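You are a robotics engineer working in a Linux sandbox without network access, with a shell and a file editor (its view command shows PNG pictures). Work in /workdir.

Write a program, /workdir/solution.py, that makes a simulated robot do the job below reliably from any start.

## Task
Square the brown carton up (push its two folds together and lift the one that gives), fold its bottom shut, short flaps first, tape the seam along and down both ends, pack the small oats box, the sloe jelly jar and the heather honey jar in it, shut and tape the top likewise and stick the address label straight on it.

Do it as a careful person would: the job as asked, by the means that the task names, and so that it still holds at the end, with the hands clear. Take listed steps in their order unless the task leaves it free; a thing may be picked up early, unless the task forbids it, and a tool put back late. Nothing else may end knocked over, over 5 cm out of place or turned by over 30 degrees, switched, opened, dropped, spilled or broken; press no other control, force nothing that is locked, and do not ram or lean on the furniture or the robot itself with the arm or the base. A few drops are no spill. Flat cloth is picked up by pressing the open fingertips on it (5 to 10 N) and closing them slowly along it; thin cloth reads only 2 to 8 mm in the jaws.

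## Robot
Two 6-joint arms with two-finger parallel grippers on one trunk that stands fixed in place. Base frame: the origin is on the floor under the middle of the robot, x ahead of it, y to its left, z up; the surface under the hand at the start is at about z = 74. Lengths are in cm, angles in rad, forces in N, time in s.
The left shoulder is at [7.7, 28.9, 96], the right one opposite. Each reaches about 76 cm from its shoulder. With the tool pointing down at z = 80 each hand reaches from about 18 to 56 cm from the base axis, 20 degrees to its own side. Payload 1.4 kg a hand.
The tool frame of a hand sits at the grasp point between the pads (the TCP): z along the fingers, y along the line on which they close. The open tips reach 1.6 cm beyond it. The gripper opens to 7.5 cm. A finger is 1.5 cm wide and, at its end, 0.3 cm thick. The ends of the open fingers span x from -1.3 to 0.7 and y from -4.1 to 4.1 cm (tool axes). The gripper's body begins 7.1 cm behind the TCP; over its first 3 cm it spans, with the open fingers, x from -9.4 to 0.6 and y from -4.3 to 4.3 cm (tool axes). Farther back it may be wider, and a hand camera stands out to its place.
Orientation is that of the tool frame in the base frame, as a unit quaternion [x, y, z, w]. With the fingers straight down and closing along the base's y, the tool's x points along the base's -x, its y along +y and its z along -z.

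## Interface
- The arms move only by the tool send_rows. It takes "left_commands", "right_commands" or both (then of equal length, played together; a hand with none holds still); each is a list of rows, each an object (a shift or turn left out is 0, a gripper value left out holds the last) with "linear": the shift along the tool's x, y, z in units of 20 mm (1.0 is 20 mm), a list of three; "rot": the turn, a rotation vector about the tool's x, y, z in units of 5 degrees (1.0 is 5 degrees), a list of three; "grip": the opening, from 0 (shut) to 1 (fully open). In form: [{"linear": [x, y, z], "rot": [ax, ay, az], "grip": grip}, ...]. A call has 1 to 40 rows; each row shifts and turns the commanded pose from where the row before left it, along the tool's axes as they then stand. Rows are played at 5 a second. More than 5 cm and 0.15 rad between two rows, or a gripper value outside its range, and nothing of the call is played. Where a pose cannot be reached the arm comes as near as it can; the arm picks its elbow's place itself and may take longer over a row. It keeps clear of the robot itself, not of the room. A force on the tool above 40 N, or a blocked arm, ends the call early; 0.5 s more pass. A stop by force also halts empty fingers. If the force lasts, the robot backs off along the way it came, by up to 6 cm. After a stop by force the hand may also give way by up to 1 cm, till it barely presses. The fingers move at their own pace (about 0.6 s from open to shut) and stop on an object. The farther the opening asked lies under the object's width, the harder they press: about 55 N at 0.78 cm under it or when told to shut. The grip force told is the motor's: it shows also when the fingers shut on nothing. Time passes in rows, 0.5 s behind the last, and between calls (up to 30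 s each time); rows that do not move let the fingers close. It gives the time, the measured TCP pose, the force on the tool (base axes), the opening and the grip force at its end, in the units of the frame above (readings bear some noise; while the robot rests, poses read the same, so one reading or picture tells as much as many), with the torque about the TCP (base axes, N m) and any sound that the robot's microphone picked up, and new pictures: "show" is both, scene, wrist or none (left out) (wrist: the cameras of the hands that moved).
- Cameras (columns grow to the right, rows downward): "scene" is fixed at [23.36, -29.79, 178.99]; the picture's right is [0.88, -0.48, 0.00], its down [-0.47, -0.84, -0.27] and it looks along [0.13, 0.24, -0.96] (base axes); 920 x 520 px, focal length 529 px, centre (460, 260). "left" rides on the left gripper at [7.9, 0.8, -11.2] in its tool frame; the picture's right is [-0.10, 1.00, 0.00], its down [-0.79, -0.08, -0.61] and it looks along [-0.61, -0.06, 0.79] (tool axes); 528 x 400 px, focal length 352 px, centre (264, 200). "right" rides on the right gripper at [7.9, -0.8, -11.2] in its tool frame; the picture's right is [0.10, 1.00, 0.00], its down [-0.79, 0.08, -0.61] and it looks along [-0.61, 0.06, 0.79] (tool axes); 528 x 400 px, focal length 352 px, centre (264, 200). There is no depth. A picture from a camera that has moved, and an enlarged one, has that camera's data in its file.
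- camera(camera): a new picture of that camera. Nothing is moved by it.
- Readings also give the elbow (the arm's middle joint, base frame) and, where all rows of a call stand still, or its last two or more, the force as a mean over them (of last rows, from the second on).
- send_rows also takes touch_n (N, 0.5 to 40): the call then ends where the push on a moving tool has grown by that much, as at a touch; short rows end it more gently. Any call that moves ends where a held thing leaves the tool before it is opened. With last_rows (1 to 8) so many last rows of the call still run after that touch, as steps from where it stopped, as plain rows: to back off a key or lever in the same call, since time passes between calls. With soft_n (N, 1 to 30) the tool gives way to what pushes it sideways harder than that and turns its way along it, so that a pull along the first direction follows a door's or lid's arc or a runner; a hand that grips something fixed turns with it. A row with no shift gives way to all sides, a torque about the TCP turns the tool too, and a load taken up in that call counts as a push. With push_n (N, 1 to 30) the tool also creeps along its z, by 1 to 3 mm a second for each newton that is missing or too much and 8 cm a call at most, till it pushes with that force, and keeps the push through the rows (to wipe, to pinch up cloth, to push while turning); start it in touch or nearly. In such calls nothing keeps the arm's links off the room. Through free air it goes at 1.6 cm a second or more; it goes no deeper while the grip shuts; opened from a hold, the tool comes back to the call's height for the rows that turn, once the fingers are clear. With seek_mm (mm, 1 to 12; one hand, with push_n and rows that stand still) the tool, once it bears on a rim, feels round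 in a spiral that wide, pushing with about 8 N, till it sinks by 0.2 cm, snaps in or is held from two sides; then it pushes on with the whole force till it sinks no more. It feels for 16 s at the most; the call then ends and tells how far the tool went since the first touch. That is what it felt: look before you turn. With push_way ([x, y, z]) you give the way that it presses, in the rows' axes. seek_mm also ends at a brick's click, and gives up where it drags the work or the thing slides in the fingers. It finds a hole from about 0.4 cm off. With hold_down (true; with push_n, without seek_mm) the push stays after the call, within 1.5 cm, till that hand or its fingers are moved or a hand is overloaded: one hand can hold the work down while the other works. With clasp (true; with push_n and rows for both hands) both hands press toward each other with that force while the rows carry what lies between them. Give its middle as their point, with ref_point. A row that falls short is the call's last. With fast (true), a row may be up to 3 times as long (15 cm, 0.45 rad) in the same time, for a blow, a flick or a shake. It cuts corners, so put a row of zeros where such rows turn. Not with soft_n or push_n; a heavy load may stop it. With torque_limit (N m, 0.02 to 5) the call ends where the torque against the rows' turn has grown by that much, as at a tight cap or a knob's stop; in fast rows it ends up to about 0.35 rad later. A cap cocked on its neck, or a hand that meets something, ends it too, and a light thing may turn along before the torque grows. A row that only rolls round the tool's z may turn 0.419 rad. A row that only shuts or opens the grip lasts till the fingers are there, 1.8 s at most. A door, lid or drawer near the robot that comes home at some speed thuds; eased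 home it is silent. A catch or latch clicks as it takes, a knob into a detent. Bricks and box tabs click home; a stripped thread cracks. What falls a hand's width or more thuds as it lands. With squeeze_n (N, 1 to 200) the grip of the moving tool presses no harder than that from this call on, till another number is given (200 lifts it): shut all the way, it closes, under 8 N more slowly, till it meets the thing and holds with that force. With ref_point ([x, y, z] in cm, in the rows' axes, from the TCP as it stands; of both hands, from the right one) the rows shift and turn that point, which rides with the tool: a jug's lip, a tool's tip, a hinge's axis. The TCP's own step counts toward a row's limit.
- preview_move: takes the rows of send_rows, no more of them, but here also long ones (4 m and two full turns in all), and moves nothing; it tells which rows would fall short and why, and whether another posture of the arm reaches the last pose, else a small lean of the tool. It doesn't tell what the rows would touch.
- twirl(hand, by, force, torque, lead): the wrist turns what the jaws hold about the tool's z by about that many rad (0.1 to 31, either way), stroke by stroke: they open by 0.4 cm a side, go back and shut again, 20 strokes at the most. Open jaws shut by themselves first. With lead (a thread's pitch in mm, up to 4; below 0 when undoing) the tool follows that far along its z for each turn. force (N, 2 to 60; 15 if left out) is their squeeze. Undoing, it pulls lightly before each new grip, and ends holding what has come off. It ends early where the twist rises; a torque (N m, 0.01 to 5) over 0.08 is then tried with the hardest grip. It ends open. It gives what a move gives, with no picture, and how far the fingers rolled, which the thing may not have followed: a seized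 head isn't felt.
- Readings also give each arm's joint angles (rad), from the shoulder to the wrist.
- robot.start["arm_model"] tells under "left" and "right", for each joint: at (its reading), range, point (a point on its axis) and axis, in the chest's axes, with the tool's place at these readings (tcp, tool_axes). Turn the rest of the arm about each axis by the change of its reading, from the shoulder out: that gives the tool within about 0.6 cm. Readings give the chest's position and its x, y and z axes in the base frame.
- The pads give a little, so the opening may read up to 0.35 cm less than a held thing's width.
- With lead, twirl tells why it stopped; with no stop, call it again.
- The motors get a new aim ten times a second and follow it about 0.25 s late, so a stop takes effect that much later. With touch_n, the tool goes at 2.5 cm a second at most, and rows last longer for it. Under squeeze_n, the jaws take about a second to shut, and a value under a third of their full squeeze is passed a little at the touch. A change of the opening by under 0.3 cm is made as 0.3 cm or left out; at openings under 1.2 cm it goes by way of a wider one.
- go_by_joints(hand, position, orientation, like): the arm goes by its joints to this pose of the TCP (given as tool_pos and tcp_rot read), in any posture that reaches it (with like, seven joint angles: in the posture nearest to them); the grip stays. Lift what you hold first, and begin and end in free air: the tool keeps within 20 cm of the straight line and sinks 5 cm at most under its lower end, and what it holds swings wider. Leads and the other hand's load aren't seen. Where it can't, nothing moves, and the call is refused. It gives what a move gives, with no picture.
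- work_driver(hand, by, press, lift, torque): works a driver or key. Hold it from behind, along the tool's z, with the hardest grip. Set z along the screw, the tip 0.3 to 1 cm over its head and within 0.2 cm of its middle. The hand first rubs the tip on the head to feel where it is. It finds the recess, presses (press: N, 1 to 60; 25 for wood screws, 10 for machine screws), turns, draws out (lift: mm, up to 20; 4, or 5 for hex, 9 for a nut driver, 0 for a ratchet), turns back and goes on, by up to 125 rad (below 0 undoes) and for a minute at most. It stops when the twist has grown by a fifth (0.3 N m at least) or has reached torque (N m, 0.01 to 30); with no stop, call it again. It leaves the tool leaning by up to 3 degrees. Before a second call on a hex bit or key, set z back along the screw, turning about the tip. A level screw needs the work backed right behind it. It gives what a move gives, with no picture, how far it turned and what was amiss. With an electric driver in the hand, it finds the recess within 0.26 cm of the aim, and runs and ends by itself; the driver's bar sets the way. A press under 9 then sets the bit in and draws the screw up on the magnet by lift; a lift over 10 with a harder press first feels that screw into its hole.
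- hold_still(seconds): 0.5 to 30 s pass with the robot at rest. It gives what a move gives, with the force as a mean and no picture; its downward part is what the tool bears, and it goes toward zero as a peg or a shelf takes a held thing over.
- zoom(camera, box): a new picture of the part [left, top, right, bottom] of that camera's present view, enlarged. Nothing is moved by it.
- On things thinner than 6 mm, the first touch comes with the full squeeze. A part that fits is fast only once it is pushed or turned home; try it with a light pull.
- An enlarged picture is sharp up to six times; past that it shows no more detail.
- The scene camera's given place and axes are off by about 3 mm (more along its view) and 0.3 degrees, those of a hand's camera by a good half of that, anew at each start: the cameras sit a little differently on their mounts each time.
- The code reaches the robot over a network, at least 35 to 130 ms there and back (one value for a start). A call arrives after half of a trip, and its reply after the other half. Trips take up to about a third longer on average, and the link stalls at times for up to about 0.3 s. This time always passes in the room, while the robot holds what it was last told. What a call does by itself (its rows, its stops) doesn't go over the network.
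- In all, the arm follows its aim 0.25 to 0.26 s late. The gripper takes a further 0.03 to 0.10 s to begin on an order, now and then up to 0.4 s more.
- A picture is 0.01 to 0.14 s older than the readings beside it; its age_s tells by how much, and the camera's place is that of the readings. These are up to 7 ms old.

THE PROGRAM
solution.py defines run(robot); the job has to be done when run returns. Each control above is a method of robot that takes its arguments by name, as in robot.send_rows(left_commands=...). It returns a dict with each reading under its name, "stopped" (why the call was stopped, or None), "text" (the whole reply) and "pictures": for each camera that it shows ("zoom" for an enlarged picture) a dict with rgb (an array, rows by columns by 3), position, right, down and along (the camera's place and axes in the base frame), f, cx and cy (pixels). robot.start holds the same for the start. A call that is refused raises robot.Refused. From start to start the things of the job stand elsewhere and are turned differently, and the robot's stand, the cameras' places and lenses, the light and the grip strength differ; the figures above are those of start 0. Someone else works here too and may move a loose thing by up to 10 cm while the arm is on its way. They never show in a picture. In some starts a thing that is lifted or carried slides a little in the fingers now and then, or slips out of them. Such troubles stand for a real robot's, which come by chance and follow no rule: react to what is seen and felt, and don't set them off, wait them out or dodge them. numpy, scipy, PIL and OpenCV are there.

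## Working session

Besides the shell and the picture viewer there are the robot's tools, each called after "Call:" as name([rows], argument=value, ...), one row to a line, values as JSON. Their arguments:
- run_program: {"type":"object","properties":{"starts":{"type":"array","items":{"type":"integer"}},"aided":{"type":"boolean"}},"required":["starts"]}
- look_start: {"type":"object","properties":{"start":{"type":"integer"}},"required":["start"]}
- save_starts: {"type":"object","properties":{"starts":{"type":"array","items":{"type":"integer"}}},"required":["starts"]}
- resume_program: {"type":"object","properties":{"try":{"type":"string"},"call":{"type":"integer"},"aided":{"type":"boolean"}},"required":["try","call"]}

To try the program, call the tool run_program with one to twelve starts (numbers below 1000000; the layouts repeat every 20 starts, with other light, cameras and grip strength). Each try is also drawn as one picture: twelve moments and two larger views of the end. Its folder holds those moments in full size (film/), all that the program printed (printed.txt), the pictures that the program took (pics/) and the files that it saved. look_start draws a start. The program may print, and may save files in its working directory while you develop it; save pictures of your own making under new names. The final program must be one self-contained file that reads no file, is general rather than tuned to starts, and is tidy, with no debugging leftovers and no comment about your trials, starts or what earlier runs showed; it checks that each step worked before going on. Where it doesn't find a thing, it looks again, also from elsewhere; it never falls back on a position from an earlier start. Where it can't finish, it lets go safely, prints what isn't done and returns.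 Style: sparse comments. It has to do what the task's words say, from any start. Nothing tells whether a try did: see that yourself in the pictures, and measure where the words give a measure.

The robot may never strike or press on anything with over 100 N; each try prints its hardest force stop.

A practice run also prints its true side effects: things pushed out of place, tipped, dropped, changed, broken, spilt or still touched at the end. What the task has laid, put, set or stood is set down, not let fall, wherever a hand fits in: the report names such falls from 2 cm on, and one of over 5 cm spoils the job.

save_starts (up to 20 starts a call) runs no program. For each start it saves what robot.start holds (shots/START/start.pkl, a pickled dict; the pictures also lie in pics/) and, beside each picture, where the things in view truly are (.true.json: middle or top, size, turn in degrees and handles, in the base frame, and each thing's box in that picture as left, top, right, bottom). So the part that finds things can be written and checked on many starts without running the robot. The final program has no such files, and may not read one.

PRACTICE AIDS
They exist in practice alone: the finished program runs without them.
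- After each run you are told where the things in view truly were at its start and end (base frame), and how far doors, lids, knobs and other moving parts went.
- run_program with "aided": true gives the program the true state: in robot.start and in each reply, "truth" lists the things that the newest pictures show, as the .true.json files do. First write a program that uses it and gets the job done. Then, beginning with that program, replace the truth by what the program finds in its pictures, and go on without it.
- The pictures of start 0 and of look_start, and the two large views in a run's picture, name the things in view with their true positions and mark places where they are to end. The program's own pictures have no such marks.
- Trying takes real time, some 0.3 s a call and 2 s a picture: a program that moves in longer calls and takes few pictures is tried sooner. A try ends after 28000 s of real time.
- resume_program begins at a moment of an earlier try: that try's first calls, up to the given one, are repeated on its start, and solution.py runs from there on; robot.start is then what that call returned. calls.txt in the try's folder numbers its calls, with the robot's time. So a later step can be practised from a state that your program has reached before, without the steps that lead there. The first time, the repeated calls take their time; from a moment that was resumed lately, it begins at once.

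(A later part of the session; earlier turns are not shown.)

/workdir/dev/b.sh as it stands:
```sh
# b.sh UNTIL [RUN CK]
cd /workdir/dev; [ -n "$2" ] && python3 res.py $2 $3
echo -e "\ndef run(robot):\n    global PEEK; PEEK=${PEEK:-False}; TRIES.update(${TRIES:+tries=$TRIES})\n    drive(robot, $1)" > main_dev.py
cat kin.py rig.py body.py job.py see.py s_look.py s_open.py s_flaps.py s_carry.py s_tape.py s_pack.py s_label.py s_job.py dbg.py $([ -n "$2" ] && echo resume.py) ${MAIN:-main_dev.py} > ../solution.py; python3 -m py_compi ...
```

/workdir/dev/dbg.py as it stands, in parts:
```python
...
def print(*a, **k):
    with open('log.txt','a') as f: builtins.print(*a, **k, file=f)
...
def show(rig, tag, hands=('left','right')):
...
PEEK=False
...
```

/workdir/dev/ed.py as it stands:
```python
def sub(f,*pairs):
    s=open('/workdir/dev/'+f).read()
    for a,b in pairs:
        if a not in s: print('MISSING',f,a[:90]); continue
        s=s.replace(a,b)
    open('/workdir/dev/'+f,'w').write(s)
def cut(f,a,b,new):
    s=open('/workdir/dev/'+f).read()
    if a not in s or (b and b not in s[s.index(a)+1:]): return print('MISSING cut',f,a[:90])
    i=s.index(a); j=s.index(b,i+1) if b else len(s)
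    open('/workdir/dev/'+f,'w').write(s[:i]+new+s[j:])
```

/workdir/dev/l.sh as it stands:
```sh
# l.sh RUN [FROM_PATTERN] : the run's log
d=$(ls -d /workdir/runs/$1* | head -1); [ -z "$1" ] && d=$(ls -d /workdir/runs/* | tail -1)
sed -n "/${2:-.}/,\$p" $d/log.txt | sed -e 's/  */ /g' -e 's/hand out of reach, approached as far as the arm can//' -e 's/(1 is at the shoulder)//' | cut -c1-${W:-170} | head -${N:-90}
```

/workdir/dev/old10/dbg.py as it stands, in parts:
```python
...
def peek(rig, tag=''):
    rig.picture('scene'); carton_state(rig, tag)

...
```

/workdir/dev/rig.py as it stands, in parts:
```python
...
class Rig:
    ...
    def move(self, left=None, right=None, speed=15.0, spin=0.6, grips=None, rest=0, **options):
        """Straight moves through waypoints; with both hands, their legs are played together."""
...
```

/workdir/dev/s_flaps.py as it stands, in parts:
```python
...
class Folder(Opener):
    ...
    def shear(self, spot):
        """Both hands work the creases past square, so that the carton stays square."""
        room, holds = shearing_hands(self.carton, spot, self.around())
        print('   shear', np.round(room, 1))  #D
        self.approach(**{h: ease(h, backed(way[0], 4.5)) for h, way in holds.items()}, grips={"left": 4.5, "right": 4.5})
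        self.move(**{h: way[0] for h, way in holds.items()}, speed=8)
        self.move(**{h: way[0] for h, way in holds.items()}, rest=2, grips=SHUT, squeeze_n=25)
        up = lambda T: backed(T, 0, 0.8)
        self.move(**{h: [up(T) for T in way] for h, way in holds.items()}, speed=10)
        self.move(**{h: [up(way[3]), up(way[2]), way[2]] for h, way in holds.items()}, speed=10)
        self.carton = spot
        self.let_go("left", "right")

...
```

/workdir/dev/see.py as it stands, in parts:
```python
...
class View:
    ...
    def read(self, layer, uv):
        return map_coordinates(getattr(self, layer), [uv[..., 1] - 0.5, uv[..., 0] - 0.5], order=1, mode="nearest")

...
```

```bash
cd /workdir/dev; cat s_job.py; cat body.py
```

```text
# ---------------------------------------------------------------- the job

def half_turned(carton):
    across = lambda flaps: {name: flaps[ACROSS[name]] for name in HINGE}
    return Carton(carton.T @ pose(R=turn(Z, math.pi)), carton.angle, across(carton.flaps), across(carton.lower))


class Job(Labeller):
    def attempt(self, step, *given, tries=4):
        """Does a step till it tells that it has worked."""
        for self.round in range(tries):
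            print(f'== {step.__name__} {given} t{self.last["time"]:.0f}')  #D
            try:
                if step(*given):
                    return
                reason = "it did not work"
            except Amiss as error:
                reason = str(error)
                print('   AMISS', reason[:100])  #D
                self.recover()
        raise Failed(reason)

    def recover(self):
        """Frees the hands and takes them back, to see how things stand."""
        for _ in range(3):
            try:
                for hand in SIDE:
                    if self.held[hand] and self.width(hand) < LOADS[self.held[hand][0]][1] - 1:
                        name, hold = self.held[hand]
                        lost = self.at(hand) @ inv(hold)
                        self.unload(hand)
                        self.note(name, vec(*lost[:2, 3], azimuth(lost[:3, 0])))
                free = [h for h in SIDE if not self.held[h]]
                if free:
                    self.play({h: [self.at(h)] * 2 for h in free}, {h: min(OPENING, self.width(h) + 1.5) for h in free})
                self.rise(5)
                for hand in set(SIDE) - set(free):
                    self.put(hand, self.homes[self.held[hand][0]])
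                return self.park()
            except Amiss:
                continue

    def prepare(self):
        self.look(bend=0.01)
        for name in GOODS if self.round else ():
            self.find(name, "left")
        self.bench, self.dock = self.site(38, -13), self.site(35, -9)
        print('   sites', self.bench, self.dock, self.edge, self.end)  #D
        return self.make_room(self.flat_spot(self.fixed()))

    def open_up(self):
        self.look(shear=0.1, bend=0.02)
        for effort in (1.1, 1.6):
            place = self.carton.angle < 0.35 and self.flat_spot(self.around(), effort)
            if place and place is not self.carton:
                self.drag(place)
        if self.carton.angle < 0.35:
            self.push_open(NOTCHES[self.round % len(NOTCHES)])
        return self.carton.angle > 0.35

    def raise_tube(self):
        self.park("left")
        before = self.look(shear=0.15, bend=0.05)
        if before.u[2] < 0.9:
            self.stand_up(standing(self.bench, FACING, STILTS, before.angle))
            self.look(shear=0.15)
        return self.carton.u[2] > 0.9

    def square(self):
        self.look(shear=0.15)
        self.slack = 0.15
        self.shear(standing(self.bench, FACING, STILTS))
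        self.park()
        return abs(self.look(shear=0.15).angle - math.pi / 2) < 0.15

    def look_at_flaps(self, hands=SIDE, **choices):
        """Looks which of these angles the flaps are nearest to."""
        return self.look(*(self.carton.but(**dict(zip(choices, np.radians(angles)))) for angles in itertools.product(*choices.values())), hands=hands, bend=0.25)

    def shut_short(self):
        """On the bottom one hand holds the light carton while the other folds; the goods weigh it down for the top."""
        if self.round == 0:
            self.upright = ["right", "left"]
        c = self.look_at_flaps(**{h: (deg(self.carton.flaps[h]), 30, 60) for h in self.upright if self.round})
        if self.round or self.packed or max(c.flaps["front"], c.flaps["back"]) > rad(4):
            self.spread()
            self.look()
        for hands in [["left", "right"]] if self.packed else [[h] for h in self.upright]:
            done = self.rake({h: 112 if self.packed and h == "right" else 165 for h in hands}, None if self.packed else OTHER[hands[0]])
            self.upright = [h for h in self.upright if h not in done]
            self.park()
            if done != hands:
                return False
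            self.look(bend=0.2)
        return True

    def shut_long(self):
        """Long flaps that have been down once spring up only half way, and need no more than pressing."""
        if self.round:
            self.look_at_flaps(**dict.fromkeys(LONG_FLAPS, (12, 50, 90)))
        if min(self.carton.flaps[name] for name in LONG_FLAPS) < rad(43):
            self.fold_long()
            self.lift_off("left")
            self.hold_shut()
            self.lift_off("right")
        else:
            self.hold_shut()
        self.park("right")
        self.look(hands=["right"], bend=0.02)
        if self.round < 2 and any(self.stands_up(name) for name in LONG_FLAPS):
            raise Amiss("a long flap is not down")
        self.slack = 0.03
        return self.tape()

    def tape(self):
        self.take_gun()
        self.stroke()
        self.put_gun()
        self.park("right", facing=self.carton.a)
        self.look(bend=0.05)
        return self.taped()

    def swing_to(self, yaw, place):
        """Turns the carton on the table, stroke by stroke."""
        left = wrap(yaw - azimuth(self.carton.a) - 0.5) + 0.5
        for _ in range(10):
            if abs(left) < 0.15 and math.dist(self.carton.o[:2], place) < 4:
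                return
            before = azimuth(self.carton.a)
            self.spin(place, left / math.ceil(abs(left) / 1.15))
            left -= wrap(azimuth(self.carton.a) - before)
        raise Amiss("the carton does not turn")

    def turn_round(self):
        self.look(bend=0.05)
        self.swing_to(FACING + math.pi, self.bench)
        self.carton = half_turned(self.carton)
        return True

    def tape_other_end(self):
        self.park()
        self.look(bend=0.05)
        self.hold_shut()
        return self.tape()

    def lay_over(self):
        if self.look(bend=0.02).u[2] > 0.5:
            self.tumble(self.bench)
            self.look(bend=0.02)
        c = self.carton
        if c.u[2] < 0.5:
            self.carton = Carton(lying(c.o, azimuth(c.a), math.pi / 2).T, lower=c.flaps)
        return c.u[2] < 0.5

    def set_upright(self):
        if self.look(bend=0.05).u[2] < 0.5:
            self.tumble(self.dock)
            self.look(bend=0.05)
        return self.carton.u[2] > 0.5

    def widen(self):
        self.look()
        self.flare()
        self.carton = self.carton.but(left=-0.45, right=-0.45)
        self.park()
        seen = self.look(bend=0.25)
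        self.carton = seen.but(front=0, back=0, left=-0.45, right=-0.45)
        return max(seen.flaps[h] for h in SIDE) < -0.1

    def pack(self, name):
        self.stow(name)
        self.packed.append(name)
        return True

    def label(self):
        self.park()
        self.look(bend=0.01)
        self.take_label()
        self.lay_label()
        x = self.label_on_top()
        if x is None or abs(x[2]) > 0.2:
            raise Failed("it does not lie straight on the top")
        return True

    def look_round(self):
        self.survey()
        self.homes, self.packed = dict(self.places), []
        return True

    def steps(self):
        end = lambda which: [(f"fold the {which}'s short flaps", self.shut_short), (f"fold and tape the {which}'s long flaps", self.shut_long),
                             ("turn the carton round", self.turn_round), (f"tape the {which} down its other end", self.tape_other_end)]
        return [("find the things", self.look_round), ("make room", self.prepare), ("open the carton", self.open_up), ("stand it up", self.raise_tube),
                ("square it", self.square), *end("bottom"), ("lay it on its side", self.lay_over), ("stand it on its bottom", self.set_upright),
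                ("bend its flaps out", self.widen), *[(f"pack the {name}", self.pack, name) for name in GOODS], *end("top"), ("stick the label on", self.label)]


STIFF = vec(80, 80, 80, 10, 10, 10)
YIELD = 8.2  # an arm that lies much farther off its aim counts as blocked


def tip(p, R, at=TIP):
    """Tool pose that has its point `at` on p."""
    return pose(np.asarray(p, float) - R @ at, R)


def pushing(hand, T, *loads):
    """The aim that brings the soft arm to T while it exerts these (force, tool point) loads."""
    q = solve(hand, T)[0]
    here, near = chain(hand, q)[0], [chain(hand, q + 1e-4 * d)[0] for d in np.eye(6)]
    torque = np.zeros(6)
    for load in loads:
        force, at = load if isinstance(load, tuple) else (load, TIP)
        torque += [(apply(N, at) - apply(here, at)) @ force / 1e-2 for N in near]
    bent = lambda share: chain(hand, np.clip(q + share * torque / STIFF, LOW + 0.02, HIGH - 0.02))[0]
    return bent(YIELD / max(YIELD, gap(here, bent(1))[0]))


# ---------------------------------------------------------------- room to move

FINGER = vec((-0.3, 0.15, 1.2, 0.4), (-0.3, 0.3, 0.0, 0.6), (-1.8, 0.3, -0.4, 0.6), (-0.2, 0.6, -1.8, 0.8), (-2.2, 0.6, -2.2, 0.8),
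             (-4.2, 0.7, -2.4, 0.8), (-0.6, 1.2, -4.0, 1.2), (-3.4, 1.2, -4.4, 1.2), (-6.2, 1.2, -4.2, 1.2),
             (-0.9, 1.6, -6.0, 1.6), (-4.4, 1.6, -6.0, 1.6), (-7.9, 1.6, -6.0, 1.6))
PALM = vec(*[(x, y, -7.9, 1.3) for x in (-8.4, -4.4, -0.4) for y in (-3.3, 0, 3.3)],
           *[(-4.4, 0, z, 3.0) for z in (-10.5, -13.5, -16.7)], (1.5, 0, -12.5, 1.5), (5, 0, -13, 1.5), (8.6, 0, -12.1, 2.2))
TIPS, LINKS = 10, 15


def balls(hand, T, opening=0.0, load=(), joints=None):
    """Rows of centre and radius: the fingertips first, then the hand, what it holds, and the arm."""
    one = FINGER + vec(0, opening / 2, 0, 0)
    local = np.vstack([np.stack([one, one * vec(1, -1, 1, 1)], 1).reshape(-1, 4), PALM, np.reshape(load, (-1, 4))])
    shoulder, elbow, wrist, motor = joints or chain(hand, solve(hand, T)[0])[1]
    arm = np.vstack([motor, (wrist + apply(T, (-OFFSET, 0, -HAND))) / 2, np.linspace(wrist, elbow, 6), np.linspace(elbow, shoulder, 7)])
    return np.column_stack([np.vstack([apply(T, local[:, :3]), arm]), np.r_[local[:, 3], [3.6] * 8, [4.1] * 6, 5.5]])


def block(T, size, rounding=0.0):
    return inv(T), np.asarray(size, float) / 2 - rounding, rounding


def clearance(cloud, blocks):
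    least = 99.0
    for back, half, rounding in blocks:
        d = np.abs(apply(back, cloud[:, :3])) - half
        least = min(least, (np.linalg.norm(np.maximum(d, 0), axis=1) + np.minimum(d.max(1), 0) - cloud[:, 3]).min() - rounding)
    return least


def apart(one, other):
    return (np.linalg.norm(one[:, None, :3] - other[:, :3], axis=2) - one[:, None, 3] - other[:, 3]).min()


def between(one, other):
    """Room between the two arms, whose links the robot keeps farther apart than its hands."""
    return apart(*(cloud + np.outer(cloud[:, 3] > 3.5, (0, 0, 0, 0.9)) for cloud in (one, other))) - 1.0


BODY = pose((-4, 0, 55.4)), vec(40, 80, 60)
STAND, MAST = block(pose((-4, 0, 56.5)), (44.4, 87.2, 60)), block(pose((-3, 0, 120)), (22, 26, 80))


def margin(hand, T, blocks=(), opening=0.0, load=(), worked=(), other=None):
    """Least room in cm to the joints' ends, the robot, the table and the blocks; the fingertips may touch `worked`."""
    q, room = solve(hand, T)
    if room < -0.02:
        return 30 * room
    joints = chain(hand, q)[1]
    cloud = balls(hand, T, opening, load, joints)
    return min(30 * room, clearance(cloud[:-7], [STAND, MAST, *blocks]), apart(cloud[:-12], cloud[-7:]),
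               1.0 + (cloud[TIPS:, 2] - cloud[TIPS:, 3]).min() - TABLE, 1.0 + clearance(cloud[TIPS:], worked),
               99 if other is None else between(cloud, other))


# ---------------------------------------------------------------- the carton

LONG, SHORT, BOARD, FLAP = 11.0, 7.5, 0.35, 7.5
HINGE = {"front": 5.08, "back": 5.08, "left": 4.62, "right": 4.62}


class Carton:
    """Its frame has x along the front wall, y from there inward and z toward the end that is worked on."""

    def __init__(self, T, angle=math.pi / 2, flaps=None, lower=None):
        self.T, self.angle = T, angle
        self.flaps = dict(flaps or dict.fromkeys(HINGE, 0.0))
        self.lower = dict(lower or dict.fromkeys(HINGE, 0.0))
        self.a, self.b, self.u, self.o = T[:3].T

    def but(self, T=None, angle=None, **flaps):
        return Carton(self.T if T is None else T, self.angle if angle is None else angle, {**self.flaps, **flaps}, self.lower)

    def wall(self, name):
        """Middle of the wall's inner face, the way along it, its inward normal and half its length."""
        s = self.a * math.cos(self.angle) + self.b * math.sin(self.angle)
        m = np.cross(s, self.u)
        return {"front": (self.o - SHORT * s, self.a, self.b, LONG), "back": (self.o + SHORT * s, self.a, -self.b, LONG),
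                "left": (self.o - LONG * self.a, s, m, SHORT), "right": (self.o + LONG * self.a, s, -m, SHORT)}[name]

    def panels(self):
        """Frame (x along, y toward the free edge, z outward) and size of each wall and flap."""
        found = {}
        for name, h in HINGE.items():
            middle, along, inward, half = self.wall(name)
            parts = {name: (middle, self.u, -inward, 2 * h)}
            for key, up, f in ((name + " flap", self.u, self.flaps[name]), (name + " lower", -self.u, self.lower[name])):
                way = up * math.cos(f) + inward * math.sin(f)
                parts[key] = middle + h * up + FLAP / 2 * way, way, up * math.sin(f) - inward * math.cos(f), FLAP
            for key, (p, way, out, width) in parts.items():
                found[key] = pose(p + BOARD / 2 * out, np.column_stack([along, way, out])), vec(2 * half, width, BOARD)
        return found

    def blocks(self, *skip):
        return [block(*panel) for name, panel in self.panels().items() if name not in skip]

    def cloud(self):
        grid = vec(*[(x, y, 0) for x in np.linspace(-0.5, 0.5, 6) for y in (-0.5, 0, 0.5)])
        points = np.vstack([apply(T, grid * size) for T, size in self.panels().values()])
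        return np.column_stack([points, np.full(len(points), 0.2)])


def level(way):
    way = unit(np.asarray(way) * [1, 1, 0])
    return way, np.cross(Z, way)


def heading(angle):
    return vec(math.cos(angle), math.sin(angle), 0)


def azimuth(way):
    return math.atan2(way[1], way[0])


def lying(front, yaw, angle):
    """The carton on its front wall, whose middle is over this spot, with its bottom toward the robot."""
    a, n = level(heading(yaw))
    o = vec(front[0], front[1], TABLE + BOARD) + SHORT * (a * math.cos(angle) + Z * math.sin(angle))
    return Carton(pose(o, np.column_stack([a, Z, -n])), angle)


def standing(spot, yaw, height, angle=math.pi / 2):
    return Carton(pose((spot[0], spot[1], TABLE + height), turn(Z, yaw)), angle)
```

```bash
cd /workdir/dev; N=60 W=170 ./l.sh 125_start61 "ck 3"; echo; N=70 W=170 ./l.sh 125_start71 "ck 3"
```

```text
-- ck 3 call 75 real 145
== raise_tube () t113
 look#41 slr [0.86] d0.09 o[ 38.5 -27.1 78.5] yaw-80 th34 err[0.2 0.1] 0 th0 flaps 0 0 1 -0 / -2 0 1 -2
 stand room 1.5
 look#44 slr [0.74] d0.10 o[ 38.5 -27.1 78.5] yaw-80 th34 err[0.2 0.1] 0 th0 flaps 0 0 1 -0 / -2 -0 1 -3
 [134.9] pinch | r [ 46.6 -32.6 97.9] e[-0.4 0. -0.1] r0.4 F[-2 0 -1] w0.32
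 look#47 slr [0.89 0.28] d0.10 o[ 38. -20.5 86.6] yaw-79 th39 err[0.2 0.3] 1 th0 flaps 0 1 0 -1 / 2 0 1 0
-- ck 4 call 94 real 186
== square () t147
 look#50 slr [0.89] d0.10 o[ 38. -20.5 86.6] yaw-79 th39 err[0.2 0.2] 1 th0 flaps 0 1 0 -1 / 2 0 0 0
 shear [0.2 2. 4.8]
 look#52 sl [0.9] d0.15 o[ 38. -20.5 86.6] yaw-79 th39 err[0.2 0.4] 1 th0 flaps 0 1 0 -1 / 2 -0 0 0
 ! stop 159.4 stopped in row 8 (left hand): the held thing left the tool; the commanded pose is now the measured one []
 AMISS stopped in row 8 (left hand): the held thing left the tool; the commanded pose is now the measured o
== square () t166
 look#55 slr [0.14] d0.88 o[ 34.2 -23.1 86.6] yaw-51 th49 err[3.3 3.8] 25 th-11 flaps 0 -0 1 1 / 2 3 2 1
 look#58 slr [0.2] d0.84 o[ 34.2 -23.1 86.6] yaw-51 th49 err[1.4 3. ] 14 th-15 flaps 0 -0 1 1 / 2 -1 0 -0
 wide search 0.7586726 0.1098712510560314
 look#64 slr [0.77] d0.10 o[ 34.2 -23.1 86.6] yaw-51 th49 err[0.2 0.3] 0 th2 flaps 0 -0 1 1 / 5 1 2 2
 shear [-1.2 1.8 2.1]
 ! tight way 0.2 ('left', 'stand:-0.2') ('right', 'j3:3.0')
 look#67 slr [0.85] d0.10 o[ 34.2 -23.1 86.6] yaw-51 th49 err[0.1 0.1] 0 th-0 flaps 0 -0 1 1 / 4 1 2 2
 ! stop 195.7 stopped in row 11 (left hand): the held thing left the tool; the commanded pose is now the measured one []
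 AMISS stopped in row 11 (left hand): the held thing left the tool; the commanded pose is now the measured 
== square () t201
 look#70 slr [0.72] d0.10 o[ 32.2 -29.2 86.6] yaw-59 th48 err[ 0.2 -0. ] 0 th0 flaps -3 -1 7 0 / 1 -2 5 -1
 shear [-1.7 2. 1.4]
 ! tight way 0.5 ('left', 'other:-1.0') ('right', 'stand:2.7')
 ! stop 217.6 out of reach ['right : row 3 (row 3: joint 4 at its end ; short by 1.3 cm and 0.035 rad)']
 ! tight way 0.7 ('left', 'stand:0.4') ('right', 'j3:0.6')
 ! stop 242.2 out of reach ['right : row 1 (row 1: joint 4 at its end ; short by 3.5 cm and 0.087 rad)']
 AMISS a way was out of reach
 ! stop 243.2 out of reach ['right : row 1 (row 1: joint 4 at its end ; short by 0.6 cm and 0.017 rad)']
FAILED a way was out of reach

-- ck 3 call 128 real 206
== raise_tube () t178
 look#58 slr [0.7] d0.09 o[42.2 -3.2 78.6] yaw-72 th35 err[-0.3 0.4] 0 th1 flaps nan 0 -0 -0 / 0 -0 0 0
 stand room 2.0
 look#61 slr [0.7] d0.11 o[42.2 -3.2 78.6] yaw-72 th35 err[-0.3 0.4] 0 th0 flaps 1 0 -0 -0 / 1 -0 0 2
 [197.0] pinch | r [46.8 -8.4 96.6] e[-0.4 -0. -0.4] r0.5 F[-2 0 -1] w0.30
 look#64 slr [0.74 0.13] d0.12 o[ 38.9 -13.7 86.6] yaw-80 th39 err[-0.4 0.5] 0 th-1 flaps 1 1 -0 -1 / 0 -1 -1 0
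-- ck 4 call 147 real 248
== square () t211
 look#67 slr [0.75] d0.13 o[ 38.9 -13.7 86.6] yaw-80 th39 err[-0.4 0.5] 0 th-1 flaps 1 1 -0 -1 / 0 -1 -1 1
 shear [0.2 2. 4.8]
 look#69 sl [0.89] d0.33 o[ 38.9 -13.7 86.6] yaw-80 th39 err[-0.2 0.3] 0 th-2 flaps 1 1 -0 -1 / 1 -1 -1 1
 ! stop 223.5 stopped in row 10 (left hand): the held thing left the tool; the commanded pose is now the measured one []
 AMISS stopped in row 10 (left hand): the held thing left the tool; the commanded pose is now the measured 
== square () t228
 look#72 slr [0.25] d0.28 o[ 39.2 -15.9 86.6] yaw-63 th55 err[-2.3 2.6] 22 th-9 flaps 1 -0 1 1 / 2 -2 2 2
 look#75 slr [0.25] d0.29 o[ 39.2 -15.9 86.6] yaw-63 th55 err[-2.3 2.6] 22 th-9 flaps 1 -0 1 1 / 2 -2 2 1
 wide search 0.8074724 0.08048860228674963
 look#81 slr [0.79] d0.08 o[ 39.2 -15.9 86.6] yaw-63 th55 err[-0.2 0.5] 0 th-0 flaps 1 -0 1 1 / 2 -0 5 1
 shear [0.5 1.8 2.1]
 look#84 slr [0.76] d0.22 o[ 39.2 -15.9 86.6] yaw-63 th55 err[-0.3 0.5] 2 th-0 flaps 1 -0 1 1 / 3 1 5 1
 look#87 slr [0.7] d0.08 o[ 39.6 -14.1 86.6] yaw-74 th88 err[-0.3 0.6] 0 th0 flaps -1 -0 -0 1 / 0 -0 3 -0
-- ck 5 call 186 real 317
== shut_short () t252
 look#90 slr [0.68] d0.08 o[ 39.6 -14.1 86.6] yaw-74 th88 err[-0.3 0.6] 0 th0 flaps -1 -0 -0 1 / 0 -0 4 -1
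 rake right 0.6 0.0
 pinch left 1.5
 look#93 slr [0.71] d0.17 o[ 39.6 -14.1 86.6] yaw-74 th88 err[-0.3 0.7] 1 th1 flaps -1 -0 -0 1 / 0 -0 4 -1
 look#96 slr [0.79] d0.10 o[ 39.8 -14.5 86.6] yaw-74 th86 err[-0.3 0.7] 0 th1 flaps -1 -0 -1 1 / 0 -0 4 -1
 lag 0 0.9 -0.3 [-0.3 0.1]
 lag 0 0.3 -0.5 [-0.4 0.1]
 lag 1 -0.1 -0.6 [-0.3 -0.1]
 lag 2 0.1 -0.5 [-0.1 0.1]
 lag 3 -0.3 -0.3 [-0.1 0.2]
 lag 4 -1.1 0.0 [0. 0.4]
 lag 5 -1.5 0.5 [0.7 0. ]
 look#99 slr [0.64] d0.09 o[ 40.2 -14.8 86.6] yaw-75 th87 err[-0.3 0.5] 0 th0 flaps -1 -2 -1 114 / 1 -2 1 91
 rake left 0.5 0.4
 pinch front 2.0
 look#102 slr [0.64] d0.09 o[ 40.2 -14.8 86.6] yaw-75 th87 err[-0.4 0.6] 0 th-1 flaps -1 -2 -1 114 / 1 -2 2 91
 look#105 slr [0.77] d0.10 o[ 39.9 -14.9 86.7] yaw-75 th87 err[-0.3 0.8] 0 th-1 flaps -1 -1 -1 105 / 1 -1 1 91
 lag 0 0.9 -0.1 [-0.1 0. ]
 lag 0 0.4 -0.1 [-0.1 0.1]
 lag 1 0.0 0.1 [-0.1 0.1]
 lag 2 -0.2 0.3 [-0.1 0. ]
 lag 3 0.1 0.6 [ 0. -0.]
 lag 4 -2.4 0.8 [ 0.2 -0.3]
 lag 5 -1.3 0.8 [ 0.4 -0.4]
 look#108 slr [0.65] d0.09 o[ 40. -14.7 86.6] yaw-75 th89 err[-0.3 0.5] 0 th1 flaps -1 -1 87 88 / 0 -2 87 91
-- ck 6 call 239 real 404
== shut_long () t312
 back 2.0
 front 2.0
 hold 1.8
 held shut [2.25 0.24 0.26]
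 look#111 slr [0.54] d0.16 o[ 41.2 -14.6 86.6] yaw-84 th92 err[-0.6 0.4] 2 th-2 flaps 22 53 91 88 / 90 90 90 90
 stands front 0 0 0.0
 stands front 15 2 0.09
 stands front 30 15 0.49
 stands back 0 25 0.09
 stands back 15 19 0.21
 stands back 30 11 0.38
 take gun 2.0
 found gun k0 0.47 true[ 34.9 -44.6 76.9] yaw12.0 tilt0 err[ 0.5 -0. ] 2
 [361.4] gripped | r [ 40. -43.7 75.9] e[ 0.4 -0.2 0.4] r0.7 F[-1 -1 4] w2.18
 in hand gun [ 0.68 0.01 -0.04] [ 0. -0.2 -0.1] 0.61
 look#118 sl [0.6] d0.18 o[ 41.3 -14.6 86.6] yaw-84 th92 err[-0.6 0.5] 1 th-2 flaps 22 53 92 88 / 90 90 90 90
 roller [14.8 0.8 0.2]
 roller [11.9 -0.3 4.2]
 roller [11.9 0.2 5.1]
```

```bash
cd /workdir/dev; cat dbg.py; cat l.sh; cat o3.py
```

```text
import pickle, os, builtins, traceback, time as _time
np.set_printoptions(precision=2, suppress=True, linewidth=200, legacy='1.25')
QUIET = False
def print(*a, **k):
    with open('log.txt','a') as f: builtins.print(*a, **k, file=f)
say = builtins.print
def show(rig, tag, hands=('left','right')):
    if QUIET: return
    s = f"[{rig.last['time']:.1f}] {tag}"
    for h in hands:
        T, C = rig.at(h), rig.aim[h]
        s += f" | {h[0]} {np.round(T[:3,3],1)} e{np.round(T[:3,3]-C[:3,3],1)} r{deg(gap(T,C)[1]):.1f} F{np.round(rig.force(h)).astype(int)} w{rig.width(h):.2f}"
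    if rig.last['stopped']: s += ' STOP ' + rig.last['stopped'][:110]
    return print('  ',s)
    t = rig.last['text']
    for line in t.split('\n'):
        if not (line.startswith(('time','left_','right_','chest','left joints','right joints','stopped'))): s += ' // ' + line[:200]
    print(s)
LOG = []
def _pic(self, camera, box=None):
    r = self.robot.camera(camera=camera) if box is None else self.robot.zoom(camera=camera, box=[int(round(b)) for b in box])
    self._truth = r.get('truth') or []
    LOG.append({'cam':camera,'truth':self._truth,'left':self.at('left'),'right':self.at('right'),'aim':dict(self.aim),'last':{k:v for k,v in self.last.items() if k!='pictures'}})
    LOG[-1]['skew']=dict(SKEW); LOG[-1]['carton']=freeze(self.carton)
    return r['pictures'][camera if box is None else 'zoom']
Rig.picture = _pic
RESUME = None; TRIES = {}
class Counting:
    def __init__(s, robot, n=0):
        s.r, s.n, s.start, s.Refused = robot, n, robot.start, robot.Refused
    def __getattr__(s, name):
        f = getattr(s.r, name)
        def g(**k):
            out = f(**k); s.n += 1
            return out
        return g
def gun_true(g, guess):
    def res(x):
        R=Rotation.from_rotvec(x).as_matrix()@guess[:3,:3]
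        h=np.array(g['handles'][0]); c=np.array(g['centre'])
        half=np.abs(R[2])@vec(30.7,12.5,5.8)/2
        return np.r_[(R@vec(9.4,1.65,0)-(c-h))/0.1, wrap(math.atan2(R[1,0],R[0,0])-rad(g['yaw']))*57/0.4*math.hypot(R[0,0],R[1,0]), (deg(math.acos(np.clip(R[2,2],-1,1)))-g['tilt'])/0.4, (2*half-(g['foot_top_z'][1]-g['foot_top_z'][0]))/0.1]
    s=least_squares(res,np.zeros(3)+1e-3)
    return pose(g['handles'][0],Rotation.from_rotvec(s.x).as_matrix()@guess[:3,:3])
def carton_true(rig):
    """frame (a: left to right, b: front to back, c) and wall angle from the truth of the newest picture"""
    T = {t['name'][13:]:t for t in rig._truth if t['name'].startswith('brown carton')}
    th = [t['now'] if k != 'back wall' else 180-t['now'] for k,t in T.items() if k.endswith('wall')]
    def parts(x):
        a, b, c = Rotation.from_rotvec(x[3:6]).as_matrix().T; c = -c
        s = a*math.cos(x[6]) + b*math.sin(x[6]); m = a*math.sin(x[6]) - b*math.cos(x[6])
        W = {'front':(-7.5*s,-b,5.08),'back':(7.5*s,b,5.08),'left':(-11*a,-m,4.62),'right':(11*a,m,4.62)}
        out = []
        for k,t in T.items():
            w = k.split()
            if k == '': out.append(x[:3]+W['front'][0]+0.175*W['front'][1]-t['centre'])
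            elif k.endswith('wall'): out.append(x[:3]+W[w[0]][0]+0.175*W[w[0]][1]-t['centre'])
            elif k.endswith('flap'):
                up = c if w[1]=='top' else -c; o,nrm,h = W[w[0]]; f = rad(t['now'])
                out.append(x[:3]+o+h*up+3.8*(up*math.cos(f)-nrm*math.sin(f))+0.175*(nrm*math.cos(f)+up*math.sin(f))-t['centre'])
        return np.r_[np.concatenate(out), [10*(x[6]-rad(v)) for v in th]]
    best = min((least_squares(parts, np.r_[40,-20,82,r,1.3]) for r in Rotation.random(6,random_state=1).as_rotvec()), key=lambda s:s.cost)
    a, b, c = Rotation.from_rotvec(best.x[3:6]).as_matrix().T
    flaps = {k.split()[0][0].replace('b','k')+k.split()[1][0].upper():t['now'] for k,t in T.items() if k.endswith('flap')}
    if 0: print(f"   o{np.round(best.x[:3],1)} yaw{deg(math.atan2(a[1],a[0])):.0f} {np.round(-c,2) if abs(c[2])<0.999 else ''} th{deg(best.x[6]):.1f}", ' '.join(f'{k}={v:.0f}' for k,v in sorted(flaps.items(), key=lambda kv:kv[0][::-1]) if abs(v)>3.5))
    return best.x[:3], a, b, -c, best.x[6], flaps
def freeze(x):
    if isinstance(x, Carton): return ('CARTON', x.T, x.angle, x.flaps, x.lower)
    if isinstance(x, list) and x and isinstance(x[0], Carton): return [freeze(v) for v in x]
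    if isinstance(x, dict): return {k:freeze(v) for k,v in x.items() if k!='rgb'}
    return x
def thaw(x):
    if isinstance(x, tuple) and len(x)==5 and isinstance(x[0],str) and x[0]=='CARTON': return Carton(*x[1:])
    if isinstance(x, list) and x and isinstance(x[0], tuple) and isinstance(x[0][0], str): return [thaw(v) for v in x]
    if isinstance(x, dict): return {k:thaw(v) for k,v in x.items()}
    return x
def why(hand, T, blocks=(), opening=0.0, load=(), worked=(), other=None):
    q, room = solve(hand, T); joints = chain(hand, q)[1]; cloud = balls(hand, T, opening, load, joints)
    upper = np.column_stack([np.linspace(joints[0], joints[1], 8), [4.1] * 8])
    d = {'j%d'%np.argmin(np.minimum(q-LOW,HIGH-q)) if room>=np.minimum(q-LOW,HIGH-q).min()-1e-9 else 'reach':30*room, 'stand':clearance(cloud[:-7],[STAND,MAST]), 'self':apart(cloud[:-12],cloud[-7:]), 'worked':1+clearance(cloud[TIPS:],worked), 'other':99 if other is None else between(cloud,other),
         'table':1.0 + (cloud[TIPS:, 2] - cloud[TIPS:, 3]).min() - TABLE}
    for i,b in enumerate(blocks): d['b(%d,%d)'%tuple(inv(b[0])[:2,3])] = clearance(cloud,[b])
    k = min(d,key=d.get); return f'{k}:{d[k]:.1f}'


def true_carton(truth, guess):
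    class R: _truth = truth
    o,a,b,c,th,fl = carton_true(R)
    cands=[]
    for end,other,u in (('B','T',-c),('T','B',c)):
        for sa in (1,-1):
            bb=np.cross(u,sa*a); sb=np.sign(bb@b)
            names=dict(zip('lr',('left','right')[::sa])); names.update(zip('fk',('front','back')[::int(sb)]))
            cands.append(Carton(pose(o,np.column_stack([sa*a,bb,u])), th if sa*sb>0 else math.pi-th, {n:rad(fl.get(names_k+end,np.nan)) for n in HINGE for names_k in [[k for k,v in names.items() if v==n][0]]}, {n:rad(fl.get(k+other,np.nan)) for k,n in names.items()}))
    return min(cands,key=lambda k:gap(k.T,guess.T)[1])
def newest(n=3):
    return list({t['name']:t for l in LOG[-n:] if l['last']['time']==LOG[-1]['last']['time'] for t in l['truth']}.values())
def _report(self, c, shares, doubt):
    s=f"   look#{len(LOG)} {''.join((v.hand or 's')[0] for v in self.views)} {np.round(shares,2)} d{doubt:.2f}"
    T=newest()
    if c and sum(t['name'].startswith('brown carton') for t in T)>3:
        t=true_carton(T,c); F=lambda k:' '.join(f'{deg(v):.0f}' for v in k.flaps.values())
        s+=f" o{t.o.round(1)} yaw{deg(azimuth(t.a)):.0f} th{deg(t.angle):.0f} err{(c.o-t.o)[:2].round(1)} {deg(gap(c.T,t.T)[1]):.0f} th{deg(c.angle-t.angle):.0f} flaps {F(t)} / {F(c)}"
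        if max(abs(np.nan_to_num(v)-c.lower[k])*(v==v) for k,v in t.lower.items())>0.15: s+=' lower '+' '.join(f'{k[0]}{deg(v):.0f}' for k,v in t.lower.items())
    print(s)
NAMES={'label':'address label','sloe':'sloe jelly jar','honey':'heather honey jar','oats':'small oats box','gun':'red tape gun'}
def _thing(self, name, x, k):
    for t in newest():
        if t['name']==NAMES[name]:
            p=(t.get('handles') or [t['centre']])[0]
            print(f"   found {name} k{k} {spot.last:.2f} true{np.round(p,1)} yaw{t['yaw']} tilt{t['tilt']} err{(x[:2]-p[:2]).round(1)} {deg(wrap(x[2]-rad(t['yaw']+90*(name=='label')),math.pi))*(name not in('sloe','honey')):.0f}")
def _gun(self, roller):
    s=f"   roller {roller.round(1)}"
    if PEEK:
        self.picture('scene'); T=newest(1); g=[t for t in T if t['name']=='red tape gun']
        if g and sum(t['name'].startswith('brown carton') for t in T)>3:
            c=true_carton(T,self.carton); G=gun_true(g[0],self.at('right')@inv(self.held['right'][1]))
            s+=f" true {apply(inv(c.T)@G,ROLLER-2.9*Z).round(1)} carton {(inv(self.carton.T)@c.T)[:2,3].round(1)}"
    print(s)
def _peek(self):
    self.views_of(self.carton.o+8*Z,40,[]); self.picture('left'); self.picture('right'); t=true_carton(newest(),self.carton); B=inv(t.T)
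    print(f"   peek#{len(LOG)} o{t.o.round(1)} yaw{deg(azimuth(t.a)):.0f} u{t.u[:2].round(2)} th{deg(t.angle):.0f}",' '.join(f'{deg(v):.0f}' for v in t.flaps.values()),*[f"{h[0]}{apply(B@self.at(h),TIP).round(1)}" for h in SIDE])
Job.peek=_peek
PEEK=False
Job.report, Job.report_thing, Job.report_gun = _report, _thing, _gun
def ck(job, k):
    mem={n:v for n,v in job.__dict__.items() if n not in ('robot','_truth','views')}
    pickle.dump({'n':job.robot.n,'k':k,'skew':dict(SKEW),'mem':freeze(mem)}, open(f'ck_{k}.pkl','wb'))
def drive(robot, until=99):
    job = Job(Counting(robot, RESUME['n'] if RESUME else 0)) if not RESUME else Job.__new__(Job)
    if RESUME:
        job.__dict__.update(thaw(RESUME['mem'])); job.robot=Counting(robot, RESUME['n']); SKEW.update(RESUME['skew']); job.__dict__.setdefault('maybe',[]); job.scene['rgb']=np.zeros((520,920,3),np.uint8)
    steps, t0 = job.steps(), _time.time()
    try:
        for k in range(RESUME['k'] if RESUME else 0, min(until,len(steps))):
            ck(job,k); print(f'-- ck {k} call {job.robot.n} real {_time.time()-t0:.0f}')
            job.attempt(*steps[k][1:], **TRIES)
        k+=1; ck(job,k); say('reached', k)
    except Failed as e: say('FAILED', k, steps[k][0], e); print('FAILED',e)
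    except Exception: say('CRASH', k, traceback.format_exc()[-700:])
    pickle.dump(LOG, open('log.pkl','wb'))
    return job
# l.sh RUN [FROM_PATTERN] : the run's log
d=$(ls -d /workdir/runs/$1* | head -1); [ -z "$1" ] && d=$(ls -d /workdir/runs/* | tail -1)
sed -n "/${2:-.}/,\$p" $d/log.txt | sed -e 's/  */ /g' -e 's/hand out of reach, approached as far as the arm can//' -e 's/(1 is at the shoulder)//' | cut -c1-${W:-170} | head -${N:-90}
exec(open('off.py').read())
r=sys.argv[1]; LG=logged(r)
ims=[np.array(Image.open(LG[int(i)-1][0]).convert('RGB')) for i in sys.argv[3:]]
ims=[im if im.shape[1]==528 else cv2.resize(im[:,116:804],(528,400),interpolation=cv2.INTER_AREA) if im.shape[1]==920 else cv2.resize(im,(528,400)) for im in ims]
grid(ims,int(sys.argv[2]),400)
```

```bash
cd /workdir/dev; cat > p1.py <<'EOF'
exec(open('ed.py').read())
sub('s_flaps.py',("""        self.move(**{h: [up(T) for T in way] for h, way in holds.items()}, speed=10)
""","""        if PEEK:  #D
            for k in range(5):  #D
                self.peek(); show(self, 'shear'); print(holds['left'][0][:3,:3].round(2).tolist())  #D
                self.move(**{h: up(way[k]) for h, way in holds.items()}, speed=10)  #D
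        self.move(**{h: [up(T) for T in way] for h, way in holds.items()}, speed=10)
"""))
EOF
python3 p1.py; PEEK=True TRIES=1 ./b.sh 5 125_start61 4
```

```text
125_start61 call 94
built
```

Call:
resume_program(try="125_start61", call=94, aided=true)

```text
start 61: the program ran to its end; ended at 168 s after 23 calls; force stops 0; side effects: none; picture: runs/131_start61/film.png
truly, at the start (base frame, cm): brown carton middle [40.1, -21.4, 74.2], turned -64.0 degrees; small oats box middle [34.3, -2.8, 75.8], turned 89.0 degrees; brown carton inside top [36.1, -23.3, 81.8], turned -64.0 degrees; sloe jelly jar middle [27.0, 19.0, 77.1], turned 145.0 degrees; heather honey jar middle [26.5, 9.5, 77.1], turned -51.0 degrees; address label middle [44.1, 1.3, 81.5], turned -84.0 degrees; label feeder middle [46.7, 1.6, 77.7], turned -84.0 degrees; brown carton left bottom flap middle [30.9, -21.9, 74.8], turned to 0.0 degrees (shut 90.0, open 0.0); brown carton front bottom flap middle [32.1, -25.3, 74.2], turned to 0.0 degrees (shut 90.0, open 0.0); brown carton left wall middle [38.5, -18.2, 74.8], turned to 2.0 degrees (shut 90.0, open 0.0); brown carton left top flap middle [46.2, -14.6, 74.8], turned to 0.0 degrees (shut 90.0, open 0.0); brown carton front top flap middle [48.1, -17.6, 74.2], turned to 0.0 degrees (shut 90.0, open 0.0); brown carton back bottom flap middle [38.6, -38.8, 75.1], turned to 0.0 degrees (shut 90.0, open 0.0); brown carton back wall middle [46.6, -34.9, 75.1], turned to 178.0 degrees (shut 90.0, open 0.0); brown carton right bottom flap middle [40.4, -41.8, 74.4], turned to -0.0 degrees (shut 90.0, open 0.0); brown carton right wall middle [48.1, -38.1, 74.4], turned to 2.0 degrees (shut 90.0, open 0.0)
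truly, at the end (base frame, cm): brown carton middle [26.6, -22.9, 86.6], turned -52.0 degrees; small oats box middle [36.7, 14.4, 75.8], turned -160.0 degrees; sloe jelly jar middle [27.0, 19.0, 77.1], turned 145.0 degrees; heather honey jar middle [26.5, 9.5, 77.1], turned -51.0 degrees; address label middle [44.1, 1.3, 81.5], turned -84.0 degrees; brown carton front bottom flap middle [26.6, -22.8, 95.5], turned to 0.5 degrees (shut 90.0, open 0.0); brown carton left bottom flap middle [27.4, -14.3, 95.1], turned to 1.2 degrees (shut 90.0, open 0.0); brown carton right bottom flap middle [41.0, -31.8, 95.1], turned to 1.4 degrees (shut 90.0, open 0.0); brown carton back bottom flap middle [41.8, -23.3, 95.5], turned to -0.1 degrees (shut 90.0, open 0.0); brown carton left wall middle [27.4, -14.2, 86.6], turned to 49.2 degrees (shut 90.0, open 0.0); brown carton right wall middle [41.0, -31.9, 86.6], turned to 49.2 degrees (shut 90.0, open 0.0); brown carton back wall middle [41.8, -23.3, 86.6], turned to 130.8 degrees (shut 90.0, open 0.0); brown carton front top flap middle [26.6, -22.8, 77.8], turned to 0.2 degrees (shut 90.0, open 0.0); brown carton right top flap middle [41.0, -31.9, 78.2], turned to 0.6 degrees (shut 90.0, open 0.0); label feeder middle [46.7, 1.6, 77.7], turned -84.0 degrees; brown carton back top flap middle [41.8, -23.3, 77.8], turned to 1.3 degrees (shut 90.0, open 0.0)
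truly, parts that move: brown carton left bottom flap turns from 90 (shut) to 0 (open) degrees: 0 at the start, 0 to 11 on the way, 1.2 at the end; brown carton front bottom flap turns from 90 (shut) to 0 (open) degrees: 0 at the start, -0.5 to 0.6 on the way, 0.5 at the end; brown carton left wall turns from 90 (shut) to 0 (open) degrees: 2 at the start, 2 to 87.2 on the way, 49.2 at the end; brown carton left top flap turns from 90 (shut) to 0 (open) degrees: 0 at the start, -1.4 to 0 on the way, -1.3 at the end; brown carton front top flap turns from 90 (shut) to 0 (open) degrees: 0 at the start, 0 to 2 on the way, 0.2 at the end; brown carton back bottom flap turns from 90 (shut) to 0 (open) degrees: 0 at the start, -9.3 to 8.7 on the way, -0.1 at the end; brown carton back wall turns from 90 (shut) to 0 (open) degrees: 178 at the start, 92.8 to 178 on the way, 130.8 at the end; brown carton right bottom flap turns from 90 (shut) to 0 (open) degrees: -0 at the start, -4.7 to 1.5 on the way, 1.4 at the end
FAILED 4 square it stopped in row 3 (left hand): the held thing left the tool; the commanded pose is now the measured one
```

```bash
cd /workdir/dev; N=60 W=230 ./l.sh 131; python3 o3.py 131 3 7 8 9 10 11 12 13 14 15
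```

```text
-- ck 4 call 94 real 0
== square () t147
 look#3 slr [0.89] d0.10 o[ 38. -20.5 86.6] yaw-79 th39 err[0.2 0.2] 1 th0 flaps 0 1 0 -1 / 2 0 0 0
 shear [0.2 2. 4.8]
 look#5 sl [0.89] d0.15 o[ 38. -20.5 86.6] yaw-79 th39 err[0.2 0.3] 1 th0 flaps 0 1 0 -1 / 2 -0 0 0
 peek#8 o[ 38. -21.2 86.7] yaw-75 u[0. 0.] th31 -0 -0 2 -1 l[-16.1 -3.2 9. ] r[10.3 -0.5 9.1]
 [156.5] shear | l [30.5 -5.2 96.7] e[ 0.1 0.4 -0.1] r1.5 F[-3 1 0] w1.57 | r [ 39.6 -30.7 97.1] e[0.1 0. 0.4] r2.1 F[-1 1 0] w0.32
[[-0.13, 0.98, 0.13], [0.71, 0.19, -0.68], [-0.69, 0.0, -0.72]]
 peek#11 o[ 37.8 -21.2 87. ] yaw-76 u[0.01 0. ] th31 -0 -0 2 -1 l[-16.1 -3.3 9. ] r[10.3 -0.5 9.1]
 [157.8] shear | l [30.5 -5.2 97.1] e[ 0.1 0.4 -0.5] r1.6 F[-1 0 -1] w1.54 | r [ 39.4 -30.8 97.5] e[-0.1 -0.1 -0. ] r2.0 F[0 1 0] w0.32
[[-0.13, 0.98, 0.13], [0.71, 0.19, -0.68], [-0.69, 0.0, -0.72]]
 peek#14 o[ 37.1 -21.4 86.8] yaw-74 u[0.02 0.01] th49 -0 -0 4 -0 l[-14.8 -4.9 9. ] r[10.4 -0.5 9.1]
 [160.1] shear | l [28. -7.2 96.9] e[ 0.2 1.2 -0.7] r3.6 F[-2 3 -2] w1.85 | r [ 38.8 -31.1 97.4] e[ 0.1 -0.4 -0.1] r4.8 F[2 0 0] w0.45
[[-0.13, 0.98, 0.13], [0.71, 0.19, -0.68], [-0.69, 0.0, -0.72]]
 ! stop 162.0 stopped in row 3 (left hand): the held thing left the tool; the commanded pose is now the measured one []
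 AMISS stopped in row 3 (left hand): the held thing left the tool; the commanded pose is now the measured o
FAILED stopped in row 3 (left hand): the held thing left the tool; the commanded pose is now the measured oneTraceback (most recent call last):
  File "/workdir/dev/o3.py", line 3, in <module>
    ims=[np.array(Image.open(LG[int(i)-1][0]).convert('RGB')) for i in sys.argv[3:]]
                             ~~^^^^^^^^^^
IndexError: list index out of range
```

```bash
cd /workdir/dev; cat off.py; cat ed.py; grep -h "^   shear" /workdir/runs/125*/log.txt | tr -s ' ' | tr '\n' ';'; grep -h -B1 "^   shear" /workdir/runs/125*/log.txt | grep -o " th[0-9]* err" | tr '\n' ';'; grep -h "pinch width" /workdir/runs/1[12]*/log.txt
```

```text
import glob,os,sys,pickle,time,json
SRC='kin rig body job see s_look s_open s_flaps s_carry s_tape s_pack s_label s_job dbg'.split()
exec(''.join(open(f'/workdir/dev/{f}.py').read() for f in SRC)); print=say
from PIL import Image
def load(f):
    p=json.load(open(f[:-4]+'.json')); p={k:(np.array(v) if isinstance(v,list) else v) for k,v in p.items()}
    p['rgb']=np.array(Image.open(f).convert('RGB')); return p
def save(im,name='z'): Image.fromarray(im).save(f'/workdir/pics/{name}.jpg',quality=88)
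def rundir(r): return glob.glob('/workdir/runs/%s*'%(r if '_' in str(r) else '%03d_'%int(r)))[0]
def blank():
    j=Job.__new__(Job); j.things,j.places,j.held={}, {}, dict.fromkeys(SIDE); j.load,j.weight={h:() for h in SIDE},{h:() for h in SIDE}; return j
def layout(n):
    tr,edge,end=pickle.load(open('/workdir/dev/layouts.pkl','rb'))[n]
    j=blank(); j.edge,j.end=edge,end
    for k,x in tr.items():
        if k=='flat': j.carton=lying(x,x[2],rad(2))
        else: j.note(k,x)
    return j
def at_ck(r,k):
    R=pickle.load(open(rundir(r)+f'/ck_{k}.pkl','rb')); j=blank(); j.__dict__.update(thaw(R['mem'])); SKEW.update(R['skew']); return j
def logged(r):
    d=rundir(r); L=pickle.load(open(d+'/log.pkl','rb'))
    fs=sorted(glob.glob(d+'/pics/*.png'),key=lambda f:int(os.path.basename(f).split('_')[0]))[-len(L):]
    return list(zip(fs,L))
def grid(ims,cols,w):
    h=int(w*ims[0].shape[0]/ims[0].shape[1]); ims=[cv2.resize(i,(w,h),interpolation=cv2.INTER_AREA) for i in ims]
    while len(ims)%cols: ims.append(0*ims[0])
    save(np.vstack([np.hstack(ims[i:i+cols]) for i in range(0,len(ims),cols)]))
def views_at(r, idx, j):
    LG=logged(r); out=[]
    for i in idx:
        f,l=LG[i-1]; SKEW.update(l['skew']); j.last=l['last']; out.append(j.view(l['cam'],pic=load(f)))
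    return out
def overlay(view, parts, layer=None):
    im=view.pic['rgb'].copy() if layer is None else np.repeat((255*getattr(view,layer)).astype(np.uint8)[...,None],3,2)
    im=np.ascontiguousarray(im); _,_,uv,_,_=view.outline(*boxes(parts))
    for p in uv: cv2.circle(im,(int(p[0]),int(p[1])),2,(0,255,0),-1)
    return cv2.resize(im,(528,400)) if im.shape[1]==528 else cv2.resize(im[:,116:804],(528,400))
def sub(f,*pairs):
    s=open('/workdir/dev/'+f).read()
    for a,b in pairs:
        if a not in s: print('MISSING',f,a[:90]); continue
        s=s.replace(a,b)
    open('/workdir/dev/'+f,'w').write(s)
def cut(f,a,b,new):
    s=open('/workdir/dev/'+f).read()
    if a not in s or (b and b not in s[s.index(a)+1:]): return print('MISSING cut',f,a[:90])
    i=s.index(a); j=s.index(b,i+1) if b else len(s)
    open('/workdir/dev/'+f,'w').write(s[:i]+new+s[j:])
 shear [1.3 1.8 2.1]; shear [0.2 2. 4.8]; shear [-1.2 1.8 2.1]; shear [-1.7 2. 1.4]; shear [1.7 1.7 1.7]; shear [1.7 1.7 1.7]; shear [1.5 1.7 1.7]; shear [0.2 2. 4.8]; shear [0.5 1.8 2.1]; shear [1.7 1.7 1.7]; shear [1.1 1.8 2.1]; shear [0.8 1.8 2.1]; th71 err; th39 err; th49 err; th48 err; th77 err; th66 err; th65 err; th39 err; th55 err; th69 err; th64 err; th58 err;   ! pinch width 1.44
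```

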